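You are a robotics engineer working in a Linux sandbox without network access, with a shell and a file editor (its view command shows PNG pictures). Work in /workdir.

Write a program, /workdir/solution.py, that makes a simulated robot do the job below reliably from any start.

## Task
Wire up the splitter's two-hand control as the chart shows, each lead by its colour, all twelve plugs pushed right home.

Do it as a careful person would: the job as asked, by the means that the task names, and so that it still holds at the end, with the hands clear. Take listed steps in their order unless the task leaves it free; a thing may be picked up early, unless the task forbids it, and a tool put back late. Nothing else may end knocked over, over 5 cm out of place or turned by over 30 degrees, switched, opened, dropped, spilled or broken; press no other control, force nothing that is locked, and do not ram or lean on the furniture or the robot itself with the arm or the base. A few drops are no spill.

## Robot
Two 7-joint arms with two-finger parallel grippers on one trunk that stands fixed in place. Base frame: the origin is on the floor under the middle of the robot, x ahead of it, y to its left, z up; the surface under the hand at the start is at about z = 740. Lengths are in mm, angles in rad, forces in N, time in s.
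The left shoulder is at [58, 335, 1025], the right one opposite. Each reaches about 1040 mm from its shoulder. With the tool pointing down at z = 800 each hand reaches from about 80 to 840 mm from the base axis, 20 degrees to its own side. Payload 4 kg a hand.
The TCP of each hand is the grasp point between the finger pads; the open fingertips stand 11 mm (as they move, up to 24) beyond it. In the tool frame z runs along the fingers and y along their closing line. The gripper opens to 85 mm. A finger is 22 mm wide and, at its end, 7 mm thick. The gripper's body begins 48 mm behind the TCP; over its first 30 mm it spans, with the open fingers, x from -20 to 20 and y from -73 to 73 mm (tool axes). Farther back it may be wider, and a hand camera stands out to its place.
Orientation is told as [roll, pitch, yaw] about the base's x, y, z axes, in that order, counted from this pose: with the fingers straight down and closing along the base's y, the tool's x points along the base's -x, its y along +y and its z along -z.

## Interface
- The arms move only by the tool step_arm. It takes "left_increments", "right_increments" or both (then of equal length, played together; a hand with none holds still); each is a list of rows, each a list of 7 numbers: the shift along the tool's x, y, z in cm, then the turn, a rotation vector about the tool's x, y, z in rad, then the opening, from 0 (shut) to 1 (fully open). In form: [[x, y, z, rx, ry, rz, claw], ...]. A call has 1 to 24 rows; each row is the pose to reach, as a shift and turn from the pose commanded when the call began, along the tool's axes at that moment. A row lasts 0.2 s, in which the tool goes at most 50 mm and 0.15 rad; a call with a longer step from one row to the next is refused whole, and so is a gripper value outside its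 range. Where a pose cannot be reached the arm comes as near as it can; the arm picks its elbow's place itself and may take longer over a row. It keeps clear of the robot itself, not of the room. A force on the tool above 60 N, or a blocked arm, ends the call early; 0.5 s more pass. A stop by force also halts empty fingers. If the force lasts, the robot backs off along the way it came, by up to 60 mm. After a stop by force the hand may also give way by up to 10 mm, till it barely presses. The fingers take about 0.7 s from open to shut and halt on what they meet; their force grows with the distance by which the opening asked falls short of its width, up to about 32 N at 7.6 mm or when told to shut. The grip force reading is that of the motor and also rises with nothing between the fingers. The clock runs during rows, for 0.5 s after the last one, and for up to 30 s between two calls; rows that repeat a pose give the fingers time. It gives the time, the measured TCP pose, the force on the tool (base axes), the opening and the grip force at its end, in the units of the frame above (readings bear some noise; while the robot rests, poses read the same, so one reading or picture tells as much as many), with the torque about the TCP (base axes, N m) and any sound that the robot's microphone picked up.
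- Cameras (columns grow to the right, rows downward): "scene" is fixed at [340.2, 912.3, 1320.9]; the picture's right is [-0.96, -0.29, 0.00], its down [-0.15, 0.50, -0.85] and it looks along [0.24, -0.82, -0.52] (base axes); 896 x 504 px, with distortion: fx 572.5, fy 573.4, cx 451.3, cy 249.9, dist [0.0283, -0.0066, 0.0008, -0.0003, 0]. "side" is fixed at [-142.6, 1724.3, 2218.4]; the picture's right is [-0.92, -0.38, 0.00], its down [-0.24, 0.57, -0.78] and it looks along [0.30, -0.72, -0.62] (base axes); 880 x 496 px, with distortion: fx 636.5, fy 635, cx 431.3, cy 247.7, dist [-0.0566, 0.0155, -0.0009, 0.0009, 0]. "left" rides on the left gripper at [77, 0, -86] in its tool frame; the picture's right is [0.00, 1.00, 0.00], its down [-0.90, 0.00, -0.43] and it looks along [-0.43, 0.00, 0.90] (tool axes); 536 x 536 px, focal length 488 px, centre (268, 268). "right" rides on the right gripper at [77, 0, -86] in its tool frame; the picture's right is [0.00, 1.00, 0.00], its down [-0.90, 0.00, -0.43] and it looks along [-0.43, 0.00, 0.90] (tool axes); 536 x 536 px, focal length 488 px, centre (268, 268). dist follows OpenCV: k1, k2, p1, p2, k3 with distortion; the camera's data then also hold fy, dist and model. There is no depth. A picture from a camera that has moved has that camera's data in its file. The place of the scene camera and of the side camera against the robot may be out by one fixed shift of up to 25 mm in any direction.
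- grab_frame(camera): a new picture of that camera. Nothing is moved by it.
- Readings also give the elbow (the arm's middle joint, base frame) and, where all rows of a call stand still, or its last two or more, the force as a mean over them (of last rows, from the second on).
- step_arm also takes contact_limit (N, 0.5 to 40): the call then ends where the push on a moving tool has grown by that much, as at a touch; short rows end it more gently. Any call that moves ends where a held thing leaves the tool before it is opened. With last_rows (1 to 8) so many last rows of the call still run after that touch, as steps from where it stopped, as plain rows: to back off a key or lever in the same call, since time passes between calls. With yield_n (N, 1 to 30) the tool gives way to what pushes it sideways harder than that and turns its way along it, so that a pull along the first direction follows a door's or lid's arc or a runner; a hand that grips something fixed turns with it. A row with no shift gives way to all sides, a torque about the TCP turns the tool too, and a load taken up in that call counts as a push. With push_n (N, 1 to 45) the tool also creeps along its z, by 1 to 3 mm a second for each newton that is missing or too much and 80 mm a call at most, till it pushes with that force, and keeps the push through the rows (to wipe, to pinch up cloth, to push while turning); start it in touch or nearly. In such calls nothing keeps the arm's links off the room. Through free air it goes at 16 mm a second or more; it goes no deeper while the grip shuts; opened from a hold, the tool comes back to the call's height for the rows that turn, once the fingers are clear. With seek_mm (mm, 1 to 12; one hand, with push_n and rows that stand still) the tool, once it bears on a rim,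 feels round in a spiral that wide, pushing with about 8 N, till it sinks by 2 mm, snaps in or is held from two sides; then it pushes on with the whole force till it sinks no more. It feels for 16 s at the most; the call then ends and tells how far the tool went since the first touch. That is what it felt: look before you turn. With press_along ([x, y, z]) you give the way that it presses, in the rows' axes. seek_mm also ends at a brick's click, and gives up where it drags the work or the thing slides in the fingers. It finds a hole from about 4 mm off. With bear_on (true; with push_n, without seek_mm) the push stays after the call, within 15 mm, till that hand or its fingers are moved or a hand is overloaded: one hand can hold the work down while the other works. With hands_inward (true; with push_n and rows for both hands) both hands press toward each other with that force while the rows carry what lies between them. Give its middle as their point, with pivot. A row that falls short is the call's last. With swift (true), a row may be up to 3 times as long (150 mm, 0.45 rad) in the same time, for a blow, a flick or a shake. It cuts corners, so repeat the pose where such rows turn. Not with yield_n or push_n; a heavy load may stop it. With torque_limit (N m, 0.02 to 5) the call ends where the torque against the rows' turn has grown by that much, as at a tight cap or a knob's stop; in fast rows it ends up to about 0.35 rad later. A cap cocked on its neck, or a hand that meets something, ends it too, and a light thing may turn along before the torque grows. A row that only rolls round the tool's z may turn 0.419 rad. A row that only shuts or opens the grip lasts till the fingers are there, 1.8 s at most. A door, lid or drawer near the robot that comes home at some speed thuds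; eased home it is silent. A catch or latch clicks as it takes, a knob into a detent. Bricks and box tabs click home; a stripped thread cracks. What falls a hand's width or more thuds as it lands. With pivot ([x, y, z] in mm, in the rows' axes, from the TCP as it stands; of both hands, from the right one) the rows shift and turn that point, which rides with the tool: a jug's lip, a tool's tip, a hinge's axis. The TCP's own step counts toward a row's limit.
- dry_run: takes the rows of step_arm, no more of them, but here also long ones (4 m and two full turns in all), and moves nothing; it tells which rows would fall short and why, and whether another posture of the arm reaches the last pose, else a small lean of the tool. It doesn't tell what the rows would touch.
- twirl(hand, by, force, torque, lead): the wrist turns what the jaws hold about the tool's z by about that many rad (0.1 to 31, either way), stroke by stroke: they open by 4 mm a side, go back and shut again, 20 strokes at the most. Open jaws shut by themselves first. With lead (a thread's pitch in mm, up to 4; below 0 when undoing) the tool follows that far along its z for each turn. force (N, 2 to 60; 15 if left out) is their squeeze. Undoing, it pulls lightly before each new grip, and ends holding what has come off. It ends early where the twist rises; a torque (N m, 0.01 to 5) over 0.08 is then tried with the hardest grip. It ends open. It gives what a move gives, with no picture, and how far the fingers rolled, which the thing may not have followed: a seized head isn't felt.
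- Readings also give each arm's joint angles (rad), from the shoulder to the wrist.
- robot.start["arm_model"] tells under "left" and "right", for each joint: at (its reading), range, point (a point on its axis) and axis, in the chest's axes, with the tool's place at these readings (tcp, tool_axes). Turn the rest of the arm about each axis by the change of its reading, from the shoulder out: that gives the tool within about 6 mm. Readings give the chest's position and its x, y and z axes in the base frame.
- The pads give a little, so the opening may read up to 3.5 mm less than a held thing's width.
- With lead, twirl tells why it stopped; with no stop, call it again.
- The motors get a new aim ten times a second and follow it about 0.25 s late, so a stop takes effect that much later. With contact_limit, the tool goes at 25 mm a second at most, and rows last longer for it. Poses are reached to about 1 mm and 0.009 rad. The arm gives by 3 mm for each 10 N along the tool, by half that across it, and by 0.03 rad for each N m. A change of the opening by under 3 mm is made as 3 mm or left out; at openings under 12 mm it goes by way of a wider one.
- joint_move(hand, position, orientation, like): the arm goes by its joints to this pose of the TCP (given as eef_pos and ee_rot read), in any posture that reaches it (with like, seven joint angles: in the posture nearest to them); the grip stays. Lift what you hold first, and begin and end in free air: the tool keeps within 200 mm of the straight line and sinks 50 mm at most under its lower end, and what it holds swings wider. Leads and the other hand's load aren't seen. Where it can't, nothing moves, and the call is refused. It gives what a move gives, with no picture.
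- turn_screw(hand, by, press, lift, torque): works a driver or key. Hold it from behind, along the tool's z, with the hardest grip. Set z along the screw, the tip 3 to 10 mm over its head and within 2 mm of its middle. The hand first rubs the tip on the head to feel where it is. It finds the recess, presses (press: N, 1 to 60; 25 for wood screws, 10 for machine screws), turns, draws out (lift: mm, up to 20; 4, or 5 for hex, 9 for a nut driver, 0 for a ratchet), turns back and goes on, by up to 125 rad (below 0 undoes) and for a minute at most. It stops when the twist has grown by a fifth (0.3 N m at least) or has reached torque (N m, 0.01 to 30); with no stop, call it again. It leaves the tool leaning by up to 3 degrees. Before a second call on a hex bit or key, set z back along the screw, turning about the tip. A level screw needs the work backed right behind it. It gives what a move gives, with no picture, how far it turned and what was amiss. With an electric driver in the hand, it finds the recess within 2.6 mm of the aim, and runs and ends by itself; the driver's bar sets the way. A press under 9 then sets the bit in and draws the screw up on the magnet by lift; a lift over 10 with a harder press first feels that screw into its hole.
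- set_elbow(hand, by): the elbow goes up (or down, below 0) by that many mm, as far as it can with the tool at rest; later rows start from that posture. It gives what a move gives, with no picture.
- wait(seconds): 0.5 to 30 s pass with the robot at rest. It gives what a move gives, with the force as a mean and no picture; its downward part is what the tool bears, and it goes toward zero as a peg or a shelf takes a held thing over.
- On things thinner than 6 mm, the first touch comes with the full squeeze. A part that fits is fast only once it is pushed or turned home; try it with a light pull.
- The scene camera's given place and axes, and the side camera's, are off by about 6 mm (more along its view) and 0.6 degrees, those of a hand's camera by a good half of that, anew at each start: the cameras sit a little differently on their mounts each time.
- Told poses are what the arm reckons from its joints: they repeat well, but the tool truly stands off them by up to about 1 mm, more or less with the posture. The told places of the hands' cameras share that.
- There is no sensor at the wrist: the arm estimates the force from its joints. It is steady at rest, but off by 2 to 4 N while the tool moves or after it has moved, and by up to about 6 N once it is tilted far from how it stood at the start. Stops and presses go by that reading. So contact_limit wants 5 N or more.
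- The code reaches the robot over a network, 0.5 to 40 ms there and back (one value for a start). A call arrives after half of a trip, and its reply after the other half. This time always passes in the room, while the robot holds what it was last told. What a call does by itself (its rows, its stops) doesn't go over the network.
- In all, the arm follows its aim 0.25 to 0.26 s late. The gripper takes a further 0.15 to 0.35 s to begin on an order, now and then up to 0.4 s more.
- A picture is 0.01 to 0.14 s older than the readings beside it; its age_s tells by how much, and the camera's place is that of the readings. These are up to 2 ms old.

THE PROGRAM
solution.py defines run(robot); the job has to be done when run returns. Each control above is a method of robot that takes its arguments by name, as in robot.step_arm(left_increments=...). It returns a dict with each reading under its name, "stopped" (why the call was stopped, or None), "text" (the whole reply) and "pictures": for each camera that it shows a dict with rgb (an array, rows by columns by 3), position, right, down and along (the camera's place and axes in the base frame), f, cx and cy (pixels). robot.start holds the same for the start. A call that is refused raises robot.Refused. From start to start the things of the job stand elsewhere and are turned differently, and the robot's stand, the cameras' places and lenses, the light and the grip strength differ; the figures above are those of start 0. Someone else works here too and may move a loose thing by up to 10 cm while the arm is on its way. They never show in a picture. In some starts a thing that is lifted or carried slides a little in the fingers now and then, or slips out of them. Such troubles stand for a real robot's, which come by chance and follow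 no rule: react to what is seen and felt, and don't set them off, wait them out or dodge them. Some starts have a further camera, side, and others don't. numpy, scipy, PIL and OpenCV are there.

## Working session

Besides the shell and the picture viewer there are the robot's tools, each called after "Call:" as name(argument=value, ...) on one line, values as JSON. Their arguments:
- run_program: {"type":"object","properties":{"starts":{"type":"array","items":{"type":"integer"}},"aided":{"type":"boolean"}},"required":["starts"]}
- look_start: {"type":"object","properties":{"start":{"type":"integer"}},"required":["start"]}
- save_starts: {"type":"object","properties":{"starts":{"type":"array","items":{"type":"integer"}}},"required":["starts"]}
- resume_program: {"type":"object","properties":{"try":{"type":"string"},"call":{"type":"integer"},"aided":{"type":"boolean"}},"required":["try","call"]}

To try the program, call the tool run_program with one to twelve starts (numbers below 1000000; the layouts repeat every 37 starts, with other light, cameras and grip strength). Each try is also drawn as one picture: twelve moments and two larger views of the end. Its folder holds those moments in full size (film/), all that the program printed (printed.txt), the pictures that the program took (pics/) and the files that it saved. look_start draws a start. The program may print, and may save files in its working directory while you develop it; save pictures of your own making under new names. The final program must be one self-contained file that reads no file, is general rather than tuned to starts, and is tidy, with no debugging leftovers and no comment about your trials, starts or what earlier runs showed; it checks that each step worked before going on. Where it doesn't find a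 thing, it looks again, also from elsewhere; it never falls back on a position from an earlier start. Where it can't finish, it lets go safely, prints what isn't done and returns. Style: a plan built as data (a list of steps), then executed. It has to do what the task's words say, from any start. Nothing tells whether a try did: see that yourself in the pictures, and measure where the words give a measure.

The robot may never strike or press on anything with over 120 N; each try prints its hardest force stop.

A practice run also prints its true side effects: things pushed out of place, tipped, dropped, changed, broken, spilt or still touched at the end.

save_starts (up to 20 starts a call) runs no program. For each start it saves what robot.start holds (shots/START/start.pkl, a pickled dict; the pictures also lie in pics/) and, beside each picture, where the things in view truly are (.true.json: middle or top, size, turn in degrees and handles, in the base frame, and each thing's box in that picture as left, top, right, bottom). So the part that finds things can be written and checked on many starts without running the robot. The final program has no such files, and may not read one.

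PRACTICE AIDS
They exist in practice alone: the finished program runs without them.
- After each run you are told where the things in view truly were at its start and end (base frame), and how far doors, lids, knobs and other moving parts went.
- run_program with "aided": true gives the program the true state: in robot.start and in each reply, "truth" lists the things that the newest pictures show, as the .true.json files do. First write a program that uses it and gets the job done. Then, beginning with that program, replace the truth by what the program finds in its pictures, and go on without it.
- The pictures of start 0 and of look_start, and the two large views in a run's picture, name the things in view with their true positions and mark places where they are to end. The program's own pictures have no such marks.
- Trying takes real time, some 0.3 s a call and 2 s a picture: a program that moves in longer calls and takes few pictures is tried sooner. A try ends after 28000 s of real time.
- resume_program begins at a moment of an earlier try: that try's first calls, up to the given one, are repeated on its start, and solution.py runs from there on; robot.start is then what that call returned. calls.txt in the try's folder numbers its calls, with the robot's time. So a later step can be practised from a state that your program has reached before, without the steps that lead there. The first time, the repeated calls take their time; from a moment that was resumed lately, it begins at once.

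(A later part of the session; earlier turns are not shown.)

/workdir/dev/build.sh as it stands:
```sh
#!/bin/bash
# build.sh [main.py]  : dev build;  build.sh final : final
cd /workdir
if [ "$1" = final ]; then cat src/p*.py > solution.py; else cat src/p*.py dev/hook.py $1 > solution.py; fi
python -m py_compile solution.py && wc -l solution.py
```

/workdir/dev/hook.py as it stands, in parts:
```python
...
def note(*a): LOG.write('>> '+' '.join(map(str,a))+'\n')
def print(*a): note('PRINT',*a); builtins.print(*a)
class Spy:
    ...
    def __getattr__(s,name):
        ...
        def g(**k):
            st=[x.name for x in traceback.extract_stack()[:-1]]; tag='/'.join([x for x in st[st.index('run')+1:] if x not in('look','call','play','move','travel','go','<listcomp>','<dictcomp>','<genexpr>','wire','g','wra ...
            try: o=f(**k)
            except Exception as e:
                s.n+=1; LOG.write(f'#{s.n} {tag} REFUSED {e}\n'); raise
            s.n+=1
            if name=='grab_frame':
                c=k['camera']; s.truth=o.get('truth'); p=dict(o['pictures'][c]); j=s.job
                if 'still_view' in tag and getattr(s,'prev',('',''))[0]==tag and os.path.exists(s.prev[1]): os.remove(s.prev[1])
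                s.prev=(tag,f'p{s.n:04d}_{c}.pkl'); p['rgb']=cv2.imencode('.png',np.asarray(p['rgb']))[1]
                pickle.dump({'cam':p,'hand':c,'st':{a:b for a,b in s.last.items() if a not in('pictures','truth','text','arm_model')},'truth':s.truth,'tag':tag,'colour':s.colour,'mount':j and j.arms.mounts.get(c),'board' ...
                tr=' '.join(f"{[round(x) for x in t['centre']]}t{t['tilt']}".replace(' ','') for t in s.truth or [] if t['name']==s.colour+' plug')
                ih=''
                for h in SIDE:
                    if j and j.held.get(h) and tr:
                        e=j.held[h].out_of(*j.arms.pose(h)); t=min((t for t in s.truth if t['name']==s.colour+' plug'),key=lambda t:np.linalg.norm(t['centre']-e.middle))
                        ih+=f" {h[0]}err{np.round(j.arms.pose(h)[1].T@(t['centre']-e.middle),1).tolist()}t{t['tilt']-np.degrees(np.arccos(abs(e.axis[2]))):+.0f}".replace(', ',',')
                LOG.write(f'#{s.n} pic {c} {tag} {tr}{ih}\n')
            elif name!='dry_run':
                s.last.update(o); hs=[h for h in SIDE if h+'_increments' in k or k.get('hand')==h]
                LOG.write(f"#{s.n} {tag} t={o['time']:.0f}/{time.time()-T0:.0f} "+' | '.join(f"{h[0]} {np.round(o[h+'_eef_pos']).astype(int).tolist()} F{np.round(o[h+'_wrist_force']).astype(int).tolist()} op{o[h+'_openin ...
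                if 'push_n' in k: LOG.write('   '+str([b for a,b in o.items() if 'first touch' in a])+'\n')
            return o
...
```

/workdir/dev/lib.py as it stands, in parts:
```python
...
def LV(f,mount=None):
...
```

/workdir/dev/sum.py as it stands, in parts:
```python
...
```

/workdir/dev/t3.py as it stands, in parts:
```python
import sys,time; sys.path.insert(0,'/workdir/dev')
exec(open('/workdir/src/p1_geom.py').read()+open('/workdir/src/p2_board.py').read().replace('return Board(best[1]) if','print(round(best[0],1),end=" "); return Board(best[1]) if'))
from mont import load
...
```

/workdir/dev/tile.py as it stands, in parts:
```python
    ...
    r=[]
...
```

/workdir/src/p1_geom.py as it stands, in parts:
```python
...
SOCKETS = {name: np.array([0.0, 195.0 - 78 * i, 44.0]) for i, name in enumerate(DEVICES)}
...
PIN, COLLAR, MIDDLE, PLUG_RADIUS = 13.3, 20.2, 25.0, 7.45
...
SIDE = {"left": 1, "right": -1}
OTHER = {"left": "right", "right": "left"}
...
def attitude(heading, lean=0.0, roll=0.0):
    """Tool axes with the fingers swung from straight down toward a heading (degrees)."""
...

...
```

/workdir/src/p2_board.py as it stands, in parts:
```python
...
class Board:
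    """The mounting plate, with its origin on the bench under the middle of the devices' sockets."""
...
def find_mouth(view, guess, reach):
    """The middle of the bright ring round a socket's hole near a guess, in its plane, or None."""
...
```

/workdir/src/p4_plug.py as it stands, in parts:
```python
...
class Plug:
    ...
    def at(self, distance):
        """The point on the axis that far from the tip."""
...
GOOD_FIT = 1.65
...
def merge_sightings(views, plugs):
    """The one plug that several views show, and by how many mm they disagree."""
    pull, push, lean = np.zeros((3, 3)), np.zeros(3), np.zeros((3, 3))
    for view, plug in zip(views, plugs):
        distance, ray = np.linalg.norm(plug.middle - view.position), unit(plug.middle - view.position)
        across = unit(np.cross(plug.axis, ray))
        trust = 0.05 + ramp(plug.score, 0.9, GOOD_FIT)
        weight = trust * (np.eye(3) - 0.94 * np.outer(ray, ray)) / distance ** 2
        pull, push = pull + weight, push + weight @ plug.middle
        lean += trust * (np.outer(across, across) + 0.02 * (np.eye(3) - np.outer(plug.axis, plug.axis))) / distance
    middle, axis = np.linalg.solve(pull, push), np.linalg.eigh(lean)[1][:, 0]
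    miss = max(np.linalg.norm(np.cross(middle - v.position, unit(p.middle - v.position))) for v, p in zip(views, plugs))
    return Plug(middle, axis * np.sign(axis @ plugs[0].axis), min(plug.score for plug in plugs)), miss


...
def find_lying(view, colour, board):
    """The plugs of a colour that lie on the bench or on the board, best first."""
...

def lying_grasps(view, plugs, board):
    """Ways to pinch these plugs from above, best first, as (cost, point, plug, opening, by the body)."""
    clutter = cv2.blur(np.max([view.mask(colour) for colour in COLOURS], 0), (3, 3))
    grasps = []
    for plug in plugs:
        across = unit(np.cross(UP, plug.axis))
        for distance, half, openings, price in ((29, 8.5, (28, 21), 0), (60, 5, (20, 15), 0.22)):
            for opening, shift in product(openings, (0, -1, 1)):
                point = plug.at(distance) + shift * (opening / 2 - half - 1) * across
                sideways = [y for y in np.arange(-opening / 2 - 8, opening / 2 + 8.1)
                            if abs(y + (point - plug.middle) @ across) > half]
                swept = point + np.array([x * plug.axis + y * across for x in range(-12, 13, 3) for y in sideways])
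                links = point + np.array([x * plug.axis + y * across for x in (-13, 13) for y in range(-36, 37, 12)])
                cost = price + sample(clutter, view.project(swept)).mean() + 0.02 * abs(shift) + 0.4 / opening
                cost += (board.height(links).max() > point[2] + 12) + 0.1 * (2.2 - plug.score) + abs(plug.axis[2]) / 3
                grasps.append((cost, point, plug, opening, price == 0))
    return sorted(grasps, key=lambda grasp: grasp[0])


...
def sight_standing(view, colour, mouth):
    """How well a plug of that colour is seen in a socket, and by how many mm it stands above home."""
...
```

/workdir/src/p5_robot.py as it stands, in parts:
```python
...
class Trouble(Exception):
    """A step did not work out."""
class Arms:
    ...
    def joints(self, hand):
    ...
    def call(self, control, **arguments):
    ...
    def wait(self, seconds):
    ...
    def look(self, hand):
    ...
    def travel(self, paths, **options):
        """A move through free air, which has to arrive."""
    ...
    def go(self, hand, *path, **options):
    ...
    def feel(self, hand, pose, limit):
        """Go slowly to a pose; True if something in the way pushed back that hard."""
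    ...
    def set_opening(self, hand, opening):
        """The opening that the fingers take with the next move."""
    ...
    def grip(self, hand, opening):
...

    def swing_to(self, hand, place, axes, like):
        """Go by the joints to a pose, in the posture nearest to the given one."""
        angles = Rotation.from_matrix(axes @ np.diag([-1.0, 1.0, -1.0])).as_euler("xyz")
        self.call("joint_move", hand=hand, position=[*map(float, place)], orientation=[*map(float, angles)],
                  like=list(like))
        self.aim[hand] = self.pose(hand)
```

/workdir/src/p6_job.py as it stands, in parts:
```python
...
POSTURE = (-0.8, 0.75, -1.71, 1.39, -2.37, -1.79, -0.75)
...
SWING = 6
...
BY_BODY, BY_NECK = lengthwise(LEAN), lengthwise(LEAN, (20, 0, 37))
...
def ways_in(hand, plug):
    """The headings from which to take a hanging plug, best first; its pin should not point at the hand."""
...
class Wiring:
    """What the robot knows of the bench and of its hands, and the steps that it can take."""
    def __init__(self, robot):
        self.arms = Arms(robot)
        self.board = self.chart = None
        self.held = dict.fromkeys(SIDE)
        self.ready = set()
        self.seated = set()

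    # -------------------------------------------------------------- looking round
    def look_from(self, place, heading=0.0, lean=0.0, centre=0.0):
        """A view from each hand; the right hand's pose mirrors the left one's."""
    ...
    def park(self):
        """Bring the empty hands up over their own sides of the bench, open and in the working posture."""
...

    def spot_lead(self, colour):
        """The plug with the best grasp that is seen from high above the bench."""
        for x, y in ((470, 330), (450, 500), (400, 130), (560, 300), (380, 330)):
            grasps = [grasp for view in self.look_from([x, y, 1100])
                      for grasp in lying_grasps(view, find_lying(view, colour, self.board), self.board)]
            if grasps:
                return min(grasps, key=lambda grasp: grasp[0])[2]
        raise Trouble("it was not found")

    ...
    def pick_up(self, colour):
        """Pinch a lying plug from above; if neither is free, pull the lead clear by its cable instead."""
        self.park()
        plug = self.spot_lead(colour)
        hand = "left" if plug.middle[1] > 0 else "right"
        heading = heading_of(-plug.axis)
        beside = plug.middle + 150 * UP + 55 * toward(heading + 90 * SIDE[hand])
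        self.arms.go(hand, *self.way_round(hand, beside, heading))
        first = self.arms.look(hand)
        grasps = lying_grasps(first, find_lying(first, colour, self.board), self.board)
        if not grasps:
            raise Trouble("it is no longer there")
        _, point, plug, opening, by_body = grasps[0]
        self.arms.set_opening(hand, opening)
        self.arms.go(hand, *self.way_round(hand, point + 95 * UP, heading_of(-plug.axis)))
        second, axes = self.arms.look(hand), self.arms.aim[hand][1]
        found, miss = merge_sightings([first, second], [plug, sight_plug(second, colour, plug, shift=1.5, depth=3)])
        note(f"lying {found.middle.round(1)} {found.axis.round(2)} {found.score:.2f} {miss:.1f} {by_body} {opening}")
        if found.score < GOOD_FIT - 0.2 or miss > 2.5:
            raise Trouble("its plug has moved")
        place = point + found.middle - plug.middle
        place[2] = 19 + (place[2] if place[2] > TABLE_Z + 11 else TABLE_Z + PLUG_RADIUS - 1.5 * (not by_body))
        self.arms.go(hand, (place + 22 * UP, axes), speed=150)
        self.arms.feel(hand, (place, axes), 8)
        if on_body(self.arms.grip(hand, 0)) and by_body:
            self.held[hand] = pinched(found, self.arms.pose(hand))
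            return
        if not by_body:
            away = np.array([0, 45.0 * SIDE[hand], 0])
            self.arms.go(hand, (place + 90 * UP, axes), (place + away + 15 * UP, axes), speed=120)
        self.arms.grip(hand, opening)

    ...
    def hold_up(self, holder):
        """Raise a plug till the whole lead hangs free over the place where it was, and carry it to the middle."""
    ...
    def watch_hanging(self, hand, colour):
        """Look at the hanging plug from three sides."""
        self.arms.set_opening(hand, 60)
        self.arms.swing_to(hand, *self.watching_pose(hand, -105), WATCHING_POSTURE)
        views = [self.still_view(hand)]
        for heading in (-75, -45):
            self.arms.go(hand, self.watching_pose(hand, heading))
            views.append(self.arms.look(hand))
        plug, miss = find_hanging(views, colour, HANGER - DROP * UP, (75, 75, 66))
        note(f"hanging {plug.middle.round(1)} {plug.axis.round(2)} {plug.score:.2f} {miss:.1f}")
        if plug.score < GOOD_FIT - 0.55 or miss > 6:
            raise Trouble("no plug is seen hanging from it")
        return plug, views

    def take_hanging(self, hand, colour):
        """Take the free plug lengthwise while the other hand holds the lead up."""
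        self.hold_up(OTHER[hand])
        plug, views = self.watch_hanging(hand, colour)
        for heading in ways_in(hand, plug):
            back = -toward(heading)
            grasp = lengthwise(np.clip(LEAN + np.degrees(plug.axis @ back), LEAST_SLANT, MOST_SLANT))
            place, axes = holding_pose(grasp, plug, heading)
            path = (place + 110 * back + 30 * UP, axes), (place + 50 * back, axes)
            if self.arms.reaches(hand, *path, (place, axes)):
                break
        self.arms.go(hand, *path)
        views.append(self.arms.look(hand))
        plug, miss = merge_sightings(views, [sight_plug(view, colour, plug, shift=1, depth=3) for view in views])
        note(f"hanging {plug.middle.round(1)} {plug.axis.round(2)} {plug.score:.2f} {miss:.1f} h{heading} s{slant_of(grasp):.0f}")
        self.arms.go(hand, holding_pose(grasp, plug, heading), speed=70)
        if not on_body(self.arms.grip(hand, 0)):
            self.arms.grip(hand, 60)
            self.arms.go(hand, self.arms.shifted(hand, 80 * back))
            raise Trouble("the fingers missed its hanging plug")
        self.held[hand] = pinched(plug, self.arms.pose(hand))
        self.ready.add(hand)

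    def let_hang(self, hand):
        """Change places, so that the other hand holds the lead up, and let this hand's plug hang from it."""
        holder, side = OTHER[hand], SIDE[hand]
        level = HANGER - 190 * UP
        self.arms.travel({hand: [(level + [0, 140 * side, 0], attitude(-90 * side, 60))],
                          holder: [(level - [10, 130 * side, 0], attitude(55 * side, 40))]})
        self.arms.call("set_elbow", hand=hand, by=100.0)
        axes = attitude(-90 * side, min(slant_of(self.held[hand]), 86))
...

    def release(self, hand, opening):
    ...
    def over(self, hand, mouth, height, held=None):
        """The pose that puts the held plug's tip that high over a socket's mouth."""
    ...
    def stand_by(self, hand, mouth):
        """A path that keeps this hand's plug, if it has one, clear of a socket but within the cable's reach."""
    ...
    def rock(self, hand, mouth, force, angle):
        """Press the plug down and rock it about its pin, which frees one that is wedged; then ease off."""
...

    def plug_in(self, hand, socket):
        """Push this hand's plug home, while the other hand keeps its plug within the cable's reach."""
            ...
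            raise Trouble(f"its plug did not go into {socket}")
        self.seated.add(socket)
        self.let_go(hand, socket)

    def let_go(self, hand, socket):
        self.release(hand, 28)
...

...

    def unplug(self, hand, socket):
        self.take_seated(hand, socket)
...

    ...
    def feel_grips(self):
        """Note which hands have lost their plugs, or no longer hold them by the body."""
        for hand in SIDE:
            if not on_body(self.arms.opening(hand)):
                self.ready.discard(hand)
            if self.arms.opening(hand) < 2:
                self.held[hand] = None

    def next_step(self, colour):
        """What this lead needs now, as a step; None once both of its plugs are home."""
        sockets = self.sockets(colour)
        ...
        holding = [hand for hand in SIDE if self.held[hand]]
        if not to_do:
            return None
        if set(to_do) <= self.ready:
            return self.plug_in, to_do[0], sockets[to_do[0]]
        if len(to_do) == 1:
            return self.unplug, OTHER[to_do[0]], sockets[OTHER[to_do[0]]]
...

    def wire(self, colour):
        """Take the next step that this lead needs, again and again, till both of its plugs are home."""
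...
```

View /workdir/view/t.png

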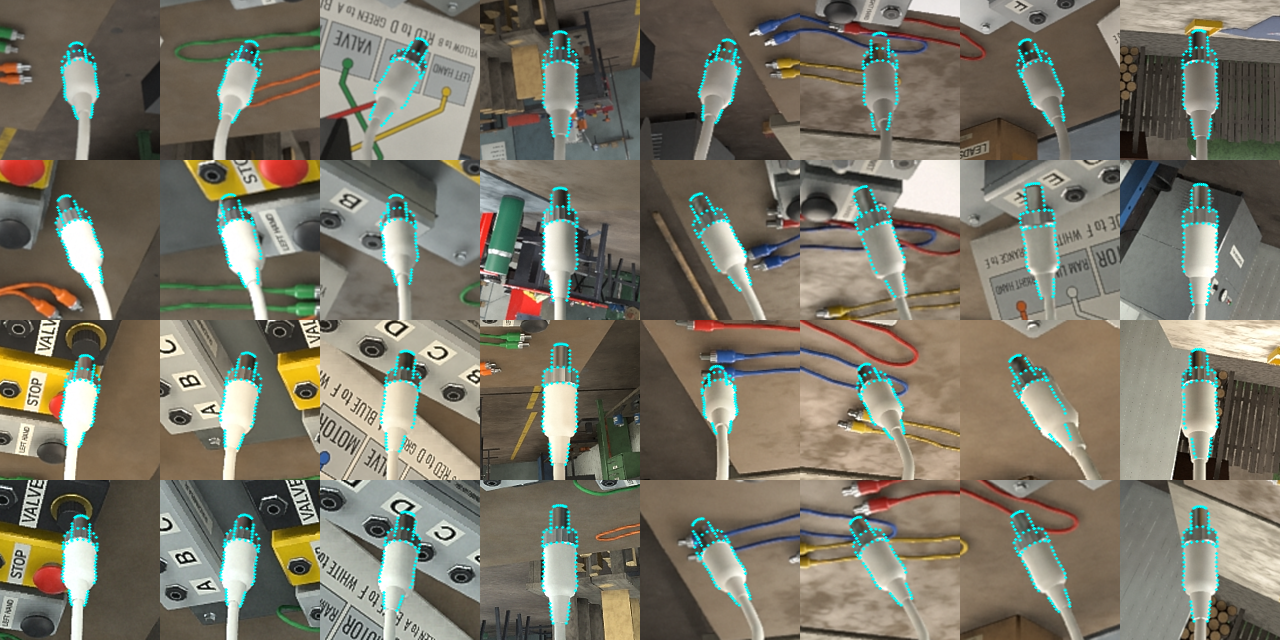

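```bash
cd /workdir; python - <<'EOF'
p=open('src/p4_plug.py').read()
p=p.replace("min(plug.score for plug in plugs)), miss","np.mean([plug.score for plug in plugs])), miss")
open('src/p4_plug.py','w').write(p)
p=open('src/p5_robot.py').read()
p=p.replace('''    def swing_to(self''','''    def elbow_to(self, hand, z):
        self.call("set_elbow", hand=hand, by=float(z - self.state[hand + "_elbow"][2]))

    def swing_to(self''')
open('src/p5_robot.py','w').write(p)
p=open('src/p6_job.py').read()
def rep(a,b):
    global p
    assert p.count(a)==1,(a,p.count(a)); p=p.replace(a,b)
rep('''        self.ready = set()
        self.seated = set()
''','''        self.ready = set()  # the hands whose plugs are held fit for plugging
        self.seated, self.doubtful = set(), set()
        self.missed = []  # where the fingers have shut in vain
''')
rep('''    def spot_lead(self, colour):''','''    def best_grasp(self, views, colour):
        grasps = [grasp for view in views
                  for grasp in lying_grasps(view, find_lying(view, colour, self.board), self.board)]
        return min(grasps, default=None,
                   key=lambda grasp: grasp.cost + 0.3 * sum(np.linalg.norm(grasp.point - p) < 15 for p in self.missed))

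    def spot_lead(self, colour):''')
rep('''            grasps = [grasp for view in self.look_from([x, y, 1100])
                      for grasp in lying_grasps(view, find_lying(view, colour, self.board), self.board)]
            if grasps:
                return min(grasps, key=lambda grasp: grasp[0])[2]
''','''            grasp = self.best_grasp(self.look_from([x, y, 1100]), colour)
            if grasp:
                return grasp.plug
''')
rep('''        grasps = lying_grasps(first, find_lying(first, colour, self.board), self.board)
        if not grasps:
            raise Trouble("it is no longer there")
        _, point, plug, opening, by_body = grasps[0]
''','''        grasp = self.best_grasp([first], colour)
        if grasp is None:
            self.missed.append(plug.at(29))
            raise Trouble("it is no longer there")
        _, point, plug, opening, by_body = grasp
''')
rep('''        if found.score < GOOD_FIT - 0.2 or miss > 2.5:
''','''        if found.score < GOOD_FIT - 0.05 or miss > 2.5:
            self.missed.append(point)
''')
rep('''            return
        if not by_body:''','''            return
        self.missed.append(point)
        if not by_body:''')
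rep("if plug.score < GOOD_FIT - 0.55 or miss > 6:","if plug.score < GOOD_FIT - 0.45 or miss > 6:")
rep('''        for heading in ways_in(hand, plug):
''','''        headings = ways_in(hand, plug)
        if headings[0] * SIDE[hand] > -55:
            self.arms.elbow_to(hand, 1240)
        for heading in headings:
''')
rep('''self.arms.call("set_elbow", hand=hand, by=100.0)''','''self.arms.elbow_to(hand, 1190)''')
rep('''        self.seated.add(socket)
        self.let_go(hand, socket)
''','''        self.seated.add(socket)
        self.let_go(hand, socket, colour)
''')
rep("def plug_in(self, hand, socket):","def plug_in(self, hand, socket, colour):")
i=p.index("    def let_go(self"); j=p.index("    def unplug")
p=p[:i]+'''    def let_go(self, hand, socket, colour):
        """Leave a plug in its socket and see how it stands."""
        self.release(hand, 28)
        place, axes = self.arms.aim[hand]
        self.arms.go(hand, (place - 60 * axes[:, 2], axes), speed=100)
        self.check(socket, colour, [self.arms.look(hand)])
        self.arms.go(hand, (np.array([490, place[1] + 200 * SIDE[hand], 1020]), attitude(-25 * SIDE[hand], 20)))

    def check(self, socket, colour, views):
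        """Doubt a socket whose plug is seen to stand too high, or whose bare hole is seen instead."""
        mouth = self.board.socket(socket)
        fit, height = max(sight_standing(view, colour, mouth) for view in views)
        note("standing", socket, np.round([fit, height], 2))
        if height > 2.8 if fit > GOOD_FIT else any(find_mouth(view, mouth, 2) is not None for view in views):
            self.doubtful.add(socket)
        else:
            self.doubtful.discard(socket)

    def take_seated(self, hand, socket):
        """Take hold of the plug in a socket."""
        self.park()
        mouth = self.board.socket(socket)
        place, axes = self.over(hand, mouth, -PIN, BY_BODY)
        self.arms.set_opening(hand, 28)
        self.arms.travel({hand: [(place - back * axes[:, 2], axes) for back in (150, 45)],
                          **self.stand_by(OTHER[hand], mouth)})
        self.arms.feel(hand, (place, axes), 12)
        self.doubtful.discard(socket)
        if self.arms.grip(hand, 0) < 13:
            self.seated.discard(socket)
            self.release(hand, 28)
            raise Trouble(f"its plug is no longer in {socket}")
        self.held[hand] = BY_BODY

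    def press_again(self, hand, socket, colour):
        self.take_seated(hand, socket)
        self.rock(hand, self.board.socket(socket), 26, 4.5)
        self.let_go(hand, socket, colour)

'''+p[j:]
rep('''        if not to_do:
            return None
        if set(to_do) <= self.ready:
            return self.plug_in, to_do[0], sockets[to_do[0]]
''','''        for hand in SIDE:
            if sockets[hand] in self.doubtful:
                return self.press_again, hand, sockets[hand], colour
        if not to_do:
            return None
        if set(to_do) <= self.ready:
            return self.plug_in, to_do[0], sockets[to_do[0]], colour
''')
i=p.index("    def wire(self")
p=p[:i]+'''    def recover(self):
        """After a trouble, clear the empty hands away and straighten an arm that has wound itself up."""
        self.arms.wait(1.0)
        self.feel_grips()
        self.park()
        for hand in SIDE:
            if self.held[hand] and self.arms.joints(hand)[1] < 0.2:
                self.arms.swing_to(hand, *self.arms.aim[hand], POSTURE)

    def put_down(self, colour):
        """Lay the lead on the bench, beside the board or, if one of its plugs is in, in front of it."""
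        if all(self.held.values()):
            self.let_hang("left")
            self.park()
        for hand in (hand for hand in SIDE if self.held[hand]):
            side, (front, centre) = SIDE[hand], self.board.origin[:2]
            if self.seated & set(self.chart[colour]):
                y = self.board.socket(self.sockets(colour)[hand])[1]
                path = [(front - 125, y, 950), (front - 125, y, 785)]
            else:
                self.hold_up(hand)
                path = [(x, centre + 350 * side, z) for x, z in ((660, 1250), (660, 1120), (450, 785))]
            self.arms.go(hand, *((np.array(place), attitude(-20 * side, 25)) for place in path), speed=150, ease=SWING)
            self.release(hand, 40)
        self.park()

    def wire(self, colour):
        """Take the next step that this lead needs, again and again, till both of its plugs are home."""
        in_a_row = 0
        for _ in range(16):
            self.feel_grips()
            step = self.next_step(colour)
            if step is None:
                return
            action, *arguments = (self.put_down, colour) if in_a_row == 3 else step
            try:
                action(*arguments)
                in_a_row = 0
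            except Trouble as trouble:
                print(f"The {colour} lead: {trouble}.")
                in_a_row = in_a_row % 3 + 1
                self.recover()
        self.put_down(colour)

    def inspect(self):
        """Look over all the plugs that are in."""
        self.park()
        front, centre = self.board.origin[:2]
        views = [view for back, y, heading in ((60, 130, -10), (-15, 100, 0), (-20, 130, -35))
                 for view in self.look_from([front - back, y, 965], heading, 35, centre)]
        for colour, sockets in self.chart.items():
            for socket in self.seated.intersection(sockets):
                self.check(socket, colour, views)
        self.park()

    def finish(self):
        """Open whatever is still held, clear the hands away and tell what is not done."""
        for hand in SIDE:
            if self.held[hand]:
                self.release(hand, 40)
        self.park()

    def undone(self):
        return [socket for socket in SOCKETS if socket not in self.seated - self.doubtful]


# ------------------------------------------------------------------ the plan

# The middle ports come first, so that the later plugs go in from outside.
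ORDER = ("white", "red", "green", "blue", "yellow", "orange")
PREPARE = [(Wiring.park,), (Wiring.survey_board,), (Wiring.read_wiring,)]
ROUND = [*((Wiring.wire, colour) for colour in ORDER), (Wiring.inspect,)]
PLAN = [*PREPARE, *ROUND, *ROUND, (Wiring.finish,)]


def run(robot):
    job = Wiring(robot)
    robot.job = job  # dev
    for action, *arguments in PLAN:
        robot.colour = "".join(arguments)  # dev
        try:
            action(job, *arguments)
        except Trouble as trouble:
            print(f"{action.__name__}: {trouble}.")
            if job.chart is None:
                break
    if job.undone():
        print("Not done: no plug is known to be home in", ", ".join(job.undone()))
'''
open('src/p6_job.py','w').write(p)
p=open('src/p4_plug.py').read()
rep('''    """Ways to pinch these plugs from above, best first, as (cost, point, plug, opening, by the body)."""''','''    """Ways to pinch these plugs from above, by the body or by the cable behind it."""''')
rep("grasps.append((cost, point, plug, opening, price == 0))\n    return sorted(grasps, key=lambda grasp: grasp[0])","grasps.append(Grasp(cost, point, plug, opening, price == 0))\n    return grasps")
rep("def lying_grasps",'Grasp = namedtuple("Grasp", "cost point plug opening by_body")\n\n\ndef lying_grasps')
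open('src/p4_plug.py','w').write(p)
p=open('src/p1_geom.py').read()
open('src/p1_geom.py','w').write("from collections import namedtuple\n"+p)
p=open('dev/hook.py').read()
p=p.replace("st[st.index('run')+1:] if x not in('look',","st[st.index('run')+1:] if x not in('run','look',")
open('dev/hook.py','w').write(p)
EOF
cat > dev/m_one.py <<'EOF'

_run=run
def run(robot):
    _run(Spy(robot))
EOF
dev/build.sh dev/m_one.py
cat > dev/t13.py <<'EOF'
exec(open('/workdir/dev/lib.py').read())
CH={'yellow':('LEFT HAND','B'),'red':('STOP','D'),'green':('VALVE','A'),'blue':('MOTOR','F'),'white':('RAM LIMIT','C'),'orange':('RIGHT HAND','E')}
for run in sys.argv[1:]:
    vs=[LV(f) for f in sorted(glob.glob(run+'/p*.pkl'))[-6:]]; b=Board(vs[0].d['board'])
    for c,ss in CH.items():
        for s in ss:
            m=b.socket(s); r=sorted((sight_standing(v,c,m) for v in vs),reverse=True)
            print(c[:3],s[:6],' '.join(f'{a:.2f}/{h}' for a,h in r[:4]),[int(find_mouth(v,m,2) is not None) for v in vs])
EOF
python dev/t13.py runs/018_start8
```

```text
1179 solution.py
yel LEFT H 1.90/1.5 0.00/1.25 -0.00/-3.0 -0.00/-3.0 [0, 0, 0, 0, 0, 0]
yel B 1.80/0.25 1.67/1.75 1.56/1.75 1.55/6.5 [0, 0, 0, 0, 0, 0]
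red STOP 1.85/1.75 0.00/7.25 0.00/3.5 -0.00/-3.0 [0, 0, 0, 0, 0, 0]
red D 1.93/0.5 1.92/0.25 1.84/2.75 1.80/2.0 [0, 0, 0, 0, 0, 0]
gre VALVE 1.80/2.25 1.74/1.5 0.00/5.5 0.00/0.25 [0, 0, 0, 0, 0, 0]
gre A 1.83/1.5 1.81/2.0 1.66/0.5 1.09/-1.0 [0, 0, 0, 0, 0, 0]
blu MOTOR 1.76/0.75 1.52/1.25 0.00/8.75 0.00/3.0 [0, 0, 0, 0, 0, 0]
blu F 2.00/0.5 1.95/1.5 1.93/1.25 1.83/2.0 [0, 0, 0, 0, 0, 0]
whi RAM LI 1.26/2.0 0.00/8.75 0.00/6.75 -0.00/-3.0 [0, 0, 0, 0, 0, 0]
whi C 1.01/-0.5 0.93/3.0 0.89/4.5 0.87/-0.75 [0, 0, 0, 0, 0, 0]
ora RIGHT  1.98/1.75 0.00/7.0 -0.00/-3.0 -0.00/-3.0 [0, 0, 0, 0, 0, 0]
ora E 1.87/1.5 1.86/2.25 1.82/2.0 1.76/2.75 [0, 0, 0, 0, 0, 0]
```

```bash
cd /workdir; sed -i 's/((60, 130, -10), (-15, 100, 0), (-20, 130, -35))/((60, 140, -10), (75, 95, 0), (0, 130, -30))/; s/if height > 2.8 if fit/if height > 3.3 if fit/' src/p6_job.py; dev/build.sh dev/m_one.py
```

```text
1179 solution.py
```

Call:
run_program(starts=[15,34,18,26], aided=true)

```text
start 15: the program ran to its end; ended at 1025 s after 644 calls; force stops 0; side effects: none; picture: runs/019_start15/film.png
truly, at the start (base frame, mm): green lead middle [738.0, 308.0, 743.0]; green plug middle [613.0, 332.0, 747.0], turned -93.0 degrees; green plug middle [611.0, 298.0, 747.0], turned -93.0 degrees; yellow lead middle [617.0, -587.0, 743.0]; yellow plug middle [521.0, -502.0, 747.0], turned -124.0 degrees; yellow plug middle [502.0, -531.0, 747.0], turned -124.0 degrees; white lead middle [736.0, 202.0, 743.0]; white plug middle [618.0, 241.0, 747.0], turned -107.0 degrees; white plug middle [608.0, 208.0, 747.0], turned -107.0 degrees; red lead middle [458.0, -334.0, 745.0]; red plug middle [458.0, -224.0, 747.0], turned -62.0 degrees; red plug middle [355.0, -312.0,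 714.0], turned -42.0 degrees; orange lead middle [658.0, 403.0, 743.0]; orange plug middle [535.0, 434.0, 747.0], turned -97.0 degrees; orange plug middle [531.0, 401.0, 747.0], turned -97.0 degrees; blue lead middle [578.0, -378.0, 743.0]
truly, at the end (base frame, mm): green lead middle [683.0, -35.0, 837.0]; green plug middle [699.0, 55.0, 812.0], turned -156.0 degrees; green plug middle [582.0, -11.0, 796.0], turned -24.0 degrees; yellow lead middle [688.0, 114.0, 817.0]; yellow plug middle [582.0, 145.0, 796.0], turned -158.0 degrees; yellow plug middle [699.0, 13.0, 812.0], turned -6.0 degrees; white lead middle [701.0, -129.0, 820.0]; white plug middle [699.0, -29.0, 812.0], turned -135.0 degrees; white plug middle [582.0, -167.0, 796.0], turned -46.0 degrees; red lead middle [684.0, -26.0, 827.0]; red plug middle [699.0, -71.0, 812.0], turned -39.0 degrees; red plug middle [582.0, 67.0, 796.0], turned 0.0 degrees; orange lead middle [688.0, -211.0, 805.0]; orange plug middle [699.0, -113.0, 812.0], turned -155.0 degrees; orange plug middle [582.0, -245.0, 796.0], turned -23.0 degrees; blue lead middle [619.0, -116.0, 826.0]
The white lead: no plug is seen hanging from it.
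The white lead: no plug is seen hanging from it.
The red lead: the right hand fell short of its aim.
The green lead: its plug did not go into A.

start 34: the program ran to its end; ended at 918 s after 590 calls; force stops 0; side effects: none; picture: runs/019_start34/film.png
truly, at the start (base frame, mm): green lead middle [637.0, 233.0, 744.0]; green plug middle [540.0, 312.0, 747.0], turned -123.0 degrees; green plug middle [530.0, 301.0, 747.0], turned -120.0 degrees; yellow lead middle [557.0, -446.0, 744.0]; yellow plug middle [447.0, -511.0, 747.0], turned -53.0 degrees; yellow plug middle [468.0, -538.0, 747.0], turned -52.0 degrees; white lead middle [593.0, 230.0, 745.0]; white plug middle [464.0, 230.0, 747.0], turned -87.0 degrees; white plug middle [471.0, 204.0, 747.0], turned -82.0 degrees; red lead middle [638.0, -378.0, 743.0]; red plug middle [528.0, -314.0, 747.0], turned -114.0 degrees; red plug middle [515.0, -345.0, 747.0], turned -113.0 degrees; orange lead middle [536.0, 360.0, 743.0]; orange plug middle [429.0, 429.0, 747.0], turned -115.0 degrees; orange plug middle [414.0, 398.0, 747.0], turned -115.0 degrees; blue lead middle [541.0, -328.0, 745.0]
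truly, at the end (base frame, mm): green lead middle [564.0, 30.0, 810.0]; green plug middle [532.0, -11.0, 796.0], turned 30.0 degrees; green plug middle [649.0, 55.0, 812.0], turned -130.0 degrees; yellow lead middle [638.0, 109.0, 807.0]; yellow plug middle [532.0, 145.0, 796.0], turned -156.0 degrees; yellow plug middle [649.0, 12.0, 815.0], turned -18.0 degrees; white lead middle [643.0, -141.0, 819.0]; white plug middle [649.0, -29.0, 812.0], turned -164.0 degrees; white plug middle [532.0, -167.0, 796.0], turned -30.0 degrees; red lead middle [573.0, -6.0, 827.0]; red plug middle [649.0, -71.0, 812.0], turned -103.0 degrees; red plug middle [532.0, 67.0, 796.0], turned -176.0 degrees; orange lead middle [639.0, -212.0, 810.0]; orange plug middle [649.0, -113.0, 813.0], turned -159.0 degrees; orange plug middle [532.0, -245.0, 796.0], turned -23.0 degrees; blue lead middle [629.0, -59.0, 826.0]
The orange lead: its plug did not go into E.

start 18: the program ran to its end; ended at 1647 s after 1003 calls; force stops 0; side effects: none; picture: runs/019_start18/film.png
truly, at the start (base frame, mm): green lead middle [655.0, 367.0, 744.0]; green plug middle [528.0, 361.0, 747.0], turned -83.0 degrees; green plug middle [532.0, 341.0, 747.0], turned -84.0 degrees; yellow lead middle [648.0, -560.0, 743.0]; yellow plug middle [555.0, -473.0, 747.0], turned -126.0 degrees; yellow plug middle [536.0, -501.0, 747.0], turned -126.0 degrees; white lead middle [523.0, 252.0, 744.0]; white plug middle [400.0, 260.0, 747.0], turned -95.0 degrees; white plug middle [397.0, 226.0, 747.0], turned -95.0 degrees; red lead middle [505.0, -259.0, 743.0]; red plug middle [384.0, -218.0, 747.0], turned -82.0 degrees; red plug middle [389.0, -252.0, 747.0], turned -82.0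 degrees; orange lead middle [588.0, 404.0, 743.0]; orange plug middle [463.0, 426.0, 747.0], turned -93.0 degrees; orange plug middle [462.0, 392.0, 747.0], turned -93.0 degrees; blue lead middle [694.0, -334.0, 743.0]
truly, at the end (base frame, mm): green lead middle [562.0, 69.0, 821.0]; green plug middle [532.0, 39.0, 796.0], turned -6.0 degrees; green plug middle [649.0, 105.0, 812.0], turned -79.0 degrees; yellow lead middle [570.0, 129.0, 830.0]; yellow plug middle [649.0, 63.0, 812.0], turned -104.0 degrees; yellow plug middle [532.0, 195.0, 796.0], turned -177.0 degrees; white lead middle [634.0, -91.0, 817.0]; white plug middle [649.0, 21.0, 812.0], turned 92.0 degrees; white plug middle [532.0, -117.0, 796.0], turned -154.0 degrees; red lead middle [574.0, 68.0, 814.0]; red plug middle [532.0, 117.0, 796.0], turned 88.0 degrees; red plug middle [649.0, -21.0, 812.0], turned 43.0 degrees; orange lead middle [568.0, -129.0, 830.0]; orange plug middle [532.0, -195.0, 796.0], turned -2.0 degrees; orange plug middle [649.0, -63.0, 812.0], turned -84.0 degrees; blue lead middle [576.0, -46.0, 816.0]
The white lead: no plug is seen hanging from it.
The white lead: no plug is seen hanging from it.
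The white lead: stopped in row 4 (left hand): the held thing left the tool; the commanded pose is now the measured one.
The white lead: its plug did not go into C.
The white lead: no plug is seen hanging from it.
The white lead: no plug is seen hanging from it.
The white lead: no plug is seen hanging from it.
Not done: no plug is known to be home in MOTOR, RIGHT HAND

start 26: the program ran to its end; ended at 890 s after 579 calls; force stops 0; side effects: none; picture: runs/019_start26/film.png
truly, at the start (base frame, mm): green lead middle [617.0, 366.0, 743.0]; green plug middle [491.0, 362.0, 747.0], turned -78.0 degrees; green plug middle [493.0, 335.0, 747.0], turned -79.0 degrees; yellow lead middle [571.0, -453.0, 743.0]; yellow plug middle [448.0, -420.0, 747.0], turned -98.0 degrees; yellow plug middle [444.0, -454.0, 747.0], turned -98.0 degrees; white lead middle [689.0, 330.0, 744.0]; white plug middle [571.0, 281.0, 747.0], turned -63.0 degrees; white plug middle [587.0, 257.0, 747.0], turned -62.0 degrees; red lead middle [721.0, -298.0, 744.0]; red plug middle [603.0, -248.0, 747.0], turned -107.0 degrees; red plug middle [599.0, -268.0, 747.0], turned -107.0 degrees; orange lead middle [601.0, 413.0, 748.0]; orange plug middle [484.0, 458.0, 748.0], turned 67.0 degrees; orange plug middle [477.0, 436.0, 747.0], turned 80.0 degrees; blue lead middle [746.0, -308.0, 746.0]
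truly, at the end (base frame, mm): green lead middle [620.0, 72.0, 818.0]; green plug middle [582.0, 39.0, 796.0], turned 0.0 degrees; green plug middle [699.0, 105.0, 813.0], turned -83.0 degrees; yellow lead middle [688.0, 165.0, 819.0]; yellow plug middle [582.0, 195.0, 796.0], turned -159.0 degrees; yellow plug middle [699.0, 63.0, 813.0], turned -10.0 degrees; white lead middle [694.0, -91.0, 819.0]; white plug middle [699.0, 21.0, 812.0], turned -165.0 degrees; white plug middle [582.0, -117.0, 796.0], turned -23.0 degrees; red lead middle [692.0, 90.0, 823.0]; red plug middle [582.0, 117.0, 796.0], turned -158.0 degrees; red plug middle [699.0, -21.0, 812.0], turned -3.0 degrees; orange lead middle [625.0, -136.0, 810.0]; orange plug middle [699.0, -63.0, 812.0], turned 92.0 degrees; orange plug middle [582.0, -195.0, 796.0], turned 166.0 degrees; blue lead middle [638.0, -32.0, 806.0]
```

```bash
cd /workdir; python dev/sum.py runs/019_start*; grep -n -A32 -m1 "mouth B" runs/019_start34/log.txt | grep -v "^[0-9]*-#[0-9]* release" | cut -c1-175 | head -20; grep "standing B" runs/019_start34/log.txt
```

```text
runs/019_start15  t=1025/1614 taps 3311113113425 ss ss ss ss .. ss ss ss .....ss ss ss ss ss
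  stand 1.04/0. 1.6/1. 1.99/0.75 2.03/0.25 1.94/0. 1.87/1. 1.87/0.75 1.76/2. 2./0.75 2.02/1. 1.26/0. 1.98/0.75 1.74/1. 1.99/1.25 1.75/1. 2.03/1.25 1.96/1.25 2.03/2.5 1.95/1.25 1.9/3. 1.78/2. 1.88/1.25 1.77/0.75 1.37/1.75 1.74/0.25 2.02/1.5 1.76/0.75 1.98/1.5 2./1.25 2.08/2.25 1.97/1.75 1.9/1.75 1.74/2. 1.91/1. 1.75/0.75 1.37/2.
  #69 >> PRINT The white lead: no plug is seen hanging from it.
  #80 >> PRINT The white lead: no plug is seen hanging from it.
  #165 >> PRINT The red lead: the right hand fell short of its aim.
  #287 >> PRINT The green lead: its plug did not go into A.
runs/019_start18  t=1647/2565 taps 911331131311313   ss ss ss ss ss ...ss ss ss ss ss ss sssssssssssssssssss
  stand 1.92/0.75 1.75/1.25 2.01/1.25 1.75/1.25 1.95/1. 1.7/2.5 1.45/1.25 2.01/1.25 1.61/1.75 1.96/1.25 1.84/2.75 1.35/2.75 1.65/2.75 2.01/2.75 1.69/1.75 2.04/3.5 2.03/1.5 1.7/2.5 1.94/1.75 1.85/4.75 0.71/8.75 1.71/1.5 1.85/4. 1.8/4. 1.78/4.25 1.77/4. 1.88/4. 1.87/4.25 1.89/4.5 1.92/4.5 1.88/4.25 1.89/4.75 1.8/3.75 1.88/3.75 1.91/4.25 1.84/3.75 1.82/4.25 1.83/4.5 1.98/1.5 1.89/2. 1.46/3.75 1.6/2.75 1.99/3.75 1.76/2.25 2.08/2.75 1.95/2. 1.71/3. 1.96/2.25 1.87/5. 1.31/6.75 1.37/3.75
  #69 >> PRINT The white lead: no plug is seen hanging from it.
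  #80 >> PRINT The white lead: no plug is seen hanging from it.
  #110 >> PRINT The white lead: stopped in row 4 (left hand): the held thing left the tool; the commanded pose is now the measured one.
  #160 >> PRINT The white lead: its plug did not go into C.
  #185 >> PRINT The white lead: no plug is seen hanging from it.
  #196 >> PRINT The white lead: no plug is seen hanging from it.
  #207 >> PRINT The white lead: no plug is seen hanging from it.
  #1003 >> PRINT Not done: no plug is known to be home in MOTOR, RIGHT HAND
runs/019_start26  t=890/1360 taps 131111111211 ss ss ss ss ss ss ss ss .s ss ss ss
  stand 0.85/0. 1.78/0. 2./0.25 1.93/0. 1.95/0.75 1.83/0.25 2.03/0. 1.89/0. 1.93/0.75 2.01/0.5 1.42/0.5 1.98/0. 1.48/1.25 1.96/0.75 2.05/0.75 1.88/1. 2.03/1.5 1.95/1.25 1.81/1. 1.94/1.5 2.04/0.75 1.75/-0.25 1.44/1. 1.39/1.25 1.53/1.25 1.94/0.75 2.03/0.5 1.9/0.75 2.07/1.75 1.97/0.75 1.82/1.5 1.99/1.75 2.05/0.5 1.8/0. 1.4/0.75 1.45/0.75

runs/019_start34  t=918/1536 taps 1562111412111 .ss ss ss ss ss ss ss ss ...ss ss .. .ss ss
  stand 0.52/-0.5 1.67/-0.25 2.01/0.75 1.97/0. 1.92/-0.75 1.85/0. 1.99/0. 1.86/-0.75 1.93/3.25 1.94/0. 2.01/0. 1.92/-0.25 2./0.75 1.98/0.5 2./0.5 2.04/0.5 2.05/1. 1.89/2.75 2.05/0.75 1.33/8.5 2./0. 1.82/0. 1.12/-0.25 1.26/-0.75 2.01/1.5 1.97/0.5 1.98/0. 2.03/0. 2.05/0.75 1.88/2.5 2.02/1.25 1.34/8.5 1.96/0. 1.77/-0.5 1.11/-0.25 1.23/0.75
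  #514 >> PRINT The orange lead: its plug did not go into E.
492:>> mouth B None
493-#414 plug_in t=652/1030 r [638,8,849] F[2,0,0] op14.7 j[-0.0,1.1,-1.2,1.5,-1.6,-1.0,-1.1] e1209  
494-#415 find_hole/press t=654/1036 r [639,8,838] F[2,2,5] op14.7 j[-0.0,1.1,-1.2,1.5,-1.6,-1.0,-1.1] e1205  
495->> tap 0 0 6.4
496-#416 rock/press t=657/1051 r [639,8,834] F[-1,-2,21] op14.7 j[-0.0,1.1,-1.2,1.5,-1.6,-1.0,-1.1] e1207  
497->> rock 22 3 10.7 []
498-#417 rock/press t=658/1055 r [639,8,835] F[3,0,4] op14.7 j[-0.0,1.1,-1.2,1.5,-1.6,-1.0,-1.1] e1203  
499-#418 rock/press t=662/1084 r [638,8,833] F[1,-3,19] op14.3 j[-0.0,1.1,-1.2,1.5,-1.6,-0.9,-1.1] e1210  
500->> rock 24 6 11.7 []
501-#419 rock/press t=663/1089 r [639,8,834] F[2,-1,4] op14.3 j[-0.0,1.1,-1.2,1.5,-1.6,-1.0,-1.1] e1207  
502-#420 pic right press_home/look_at_held [530,227,935]t2 [649,12,815]t1 lerr[0.9,0.7,-1.9]t-0 rerr[-0.8,-1.6,0.0]t+1
503->> held [-1.    0.5  -0.05] 0.91
504-#421 press_home/grip t=664/1096 r [638,8,832] F[2,1,1] op22.4 j[-0.0,1.1,-1.2,1.5,-1.6,-1.0,-1.1] e1206  
505-#422 plug_in/press_home t=665/1104 r [636,8,832] F[2,1,2] op22.4 j[-0.0,1.1,-1.1,1.7,-1.3,-0.9,-1.4] e1217  
506-#423 press_home/grip t=666/1109 r [636,7,833] F[3,0,2] op14.3 j[-0.0,1.1,-1.1,1.7,-1.3,-0.9,-1.4] e1217  
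507-#424 rock/press t=669/1123 r [636,7,831] F[-2,-4,23] op14.3 j[-0.0,1.1,-1.1,1.7,-1.3,-0.8,-1.4] e1220  
508->> rock 26 3 10.9 []
509-#425 rock/press t=670/1127 r [636,7,832] F[2,0,4] op14.3 j[-0.0,1.1,-1.1,1.7,-1.3,-0.9,-1.4] e1219  
510-#426 rock/press t=674/1150 r [636,7,829] F[-4,-3,22] op14.3 j[-0.0,1.1,-1.1,1.7,-1.3,-0.8,-1.4] e1223  snap
511->> rock 30 6 13.4 ['snap']
>> standing B [1.93 3.25]
>> standing B [1.89 2.75]
>> standing B [1.88 2.5 ]
```

```bash
cd /workdir; d=runs/019_start34; e=runs/019_start15; grep -n "pic " $d/log.txt | awk -F'#' '{split($2,a," "); if ((a[1]>410&&a[1]<436)||(a[1]>495&&a[1]<515)) print $2}' | cut -c1-60; grep "pic " $e/log.txt | awk -F'#' '{split($2,a," "); if ((a[1]>272&&a[1]<288)) print $2}' | cut -c1-150; grep -A22 -m1 "mouth E" $d/log.txt | grep ">>\|pic" | cut -c1-150;  grep -A22 -m1 "mouth A" $e/log.txt | grep ">>"; grep -B12 -A3 "PRINT The red" $e/log.txt | cut -c1-170 | tail -9
```

```text
413 pic right plug_in/look_at_held [530,227,934]t2 [648,13,8
420 pic right press_home/look_at_held [530,227,935]t2 [649,1
432 pic right plug_in/let_go [530,227,935]t2 [649,12,815]t2 
435 pic left plug_in/look_at_held [530,145,844]t1 [649,12,81
497 pic left take_hanging/watch_hanging [486,16,980]t27 [475
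499 pic left take_hanging/watch_hanging [486,16,980]t27 [475
502 pic left take_hanging [486,16,980]t27 [475,-10,1327]t20 
506 pic left plug_in/look_at_held [647,-111,862]t1 [531,-325
513 pic left press_home/look_at_held [648,-112,824]t10 [531,
275 pic left take_hanging [481,13,983]t28 [471,-12,1328]t21 rerr[-0.1,0.6,0.3]t-0
279 pic left plug_in/look_at_held [696,55,861]t0 [582,-157,934]t2 lerr[1.3,-1.2,-3.0]t-0 rerr[-0.2,0.1,0.2]t-0
286 pic left press_home/look_at_held [698,56,824]t8 [582,-157,934]t2 lerr[-0.7,-0.2,-4.1]t+8 rerr[-0.0,0.2,0.2]t-0
>> mouth E [-1.  -0.2  0. ]
>> tap 0 0 3.9
>> rock 22 3 4.3 []
>> rock 24 6 4.8 []
#513 pic left press_home/look_at_held [648,-112,824]t10 [531,-325,933]t1 lerr[-1.0,0.9,-2.8]t+10 rerr[0.2,-0.4,1.8]t-1
>> held [-0.5   0.    0.05] 1.03
>> PRINT The orange lead: its plug did not go into E.
#523 pic left watch_hanging/still_view [484,14,980]t29 [475,-10,1327]t20 rerr[0.5,-0.8,1.1]t-1
>> mouth A [-0.2  1.   0. ]
>> tap 0 0 3.8
>> rock 22 3 4.3 []
>> rock 24 6 4.8 []
>> held [-1.   -0.5   0.05] 1.02
>> PRINT The green lead: its plug did not go into A.
#162 pic left take_hanging [472,-15,1326]t35 [512,-22,969]t75 rerr[-0.7,0.2,0.8]t+3
>> hanging [512.4 -21.9 970.2] [ 0.88  0.4  -0.26] 2.11 0.8 h0 s28
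#163 take_hanging t=274/384 l [493,-26,966] F[0,-1,-1] op60.1 j[1.2,1.1,-0.0,1.8,-1.4,-1.8,-2.5] e1214  
#164 take_hanging/grip t=276/386 l [493,-26,966] F[0,-1,-1] op14.3 j[1.2,1.1,-0.0,1.8,-1.4,-1.8,-2.5] e1214  
#165 let_hang t=279/393 l [477,82,1094] F[-1,-1,-1] op14.3 j[0.6,-0.1,-0.0,2.2,-1.6,-0.1,-1.3] e1445 | r [476,-109,1202] F[0,0,1] op14.3 j[-0.7,1.3,-2.3,1.6,-2.2,-1.3,0.2
>> PRINT The red lead: the right hand fell short of its aim.
#166 recover/wait t=281/395   
#167 recover/swing_to t=288/410 l [477,82,1093] F[-1,-1,0] op14.3 j[-0.8,0.4,-1.8,2.2,-1.5,-0.7,-1.3] e1413  
#168 let_hang t=290/414 l [469,130,1150] F[0,-1,-2] op14.3 j[-0.8,0.9,-2.1,1.8,-2.2,-1.2,-0.3] e1287 | r [480,-140,1150] F[0,0,0] op14.3 j[-0.7,1.4,-2.4,1.6,-2.2,-1.4,0.4
```

```bash
cd /workdir; d=runs/019_start34; e=runs/019_start15; g=runs/019_start18; python dev/tile.py 4 330 $d/p0413_right.pkl $d/p0420_right.pkl $d/p0432_right.pkl $d/p0506_left.pkl $d/p0513_left.pkl $e/p0279_left.pkl $e/p0286_left.pkl $e/p0162_left.pkl $(ls $e/p006[3-9]*.pkl | tail -3)  $(ls $g/p006[3-9]*.pkl | tail -1); grep -B9 -m1 "PRINT The white" $e/log.txt | grep "pic\|>>" | cut -c1-150;  grep -B9 -m1 "PRINT The white" $g/log.txt | grep "pic\|>>" | cut -c1-150
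```

```text
#63 pic left watch_hanging/still_view [475,19,984]t28 [474,-10,1328]t19 rerr[-0.8,-0.4,1.6]t-1
#65 pic left watch_hanging/still_view [475,19,984]t28 [474,-10,1328]t19 rerr[-0.8,-0.4,1.6]t-1
#67 pic left take_hanging/watch_hanging [475,19,984]t28 [474,-10,1328]t19 rerr[-0.8,-0.4,1.6]t-1
#69 pic left take_hanging/watch_hanging [475,19,984]t28 [474,-10,1328]t19 rerr[-0.8,-0.4,1.6]t-1
>> hanging [526.4  10.8 918.7] [ 0.08 -0.51 -0.86] 1.17 7.6
>> PRINT The white lead: no plug is seen hanging from it.
#63 pic left watch_hanging/still_view [465,18,986]t28 [473,-11,1329]t16 rerr[-1.2,0.6,0.1]t-1
#65 pic left watch_hanging/still_view [465,18,986]t28 [473,-11,1329]t16 rerr[-1.2,0.6,0.1]t-1
#67 pic left take_hanging/watch_hanging [465,18,986]t28 [473,-11,1329]t16 rerr[-1.2,0.6,0.1]t-1
#69 pic left take_hanging/watch_hanging [465,18,986]t28 [473,-11,1329]t16 rerr[-1.3,0.5,0.3]t-1
>> hanging [469.   26.9 989.9] [ 0.02 -0.58 -0.81] 1.31 7.2
>> PRINT The white lead: no plug is seen hanging from it.
```

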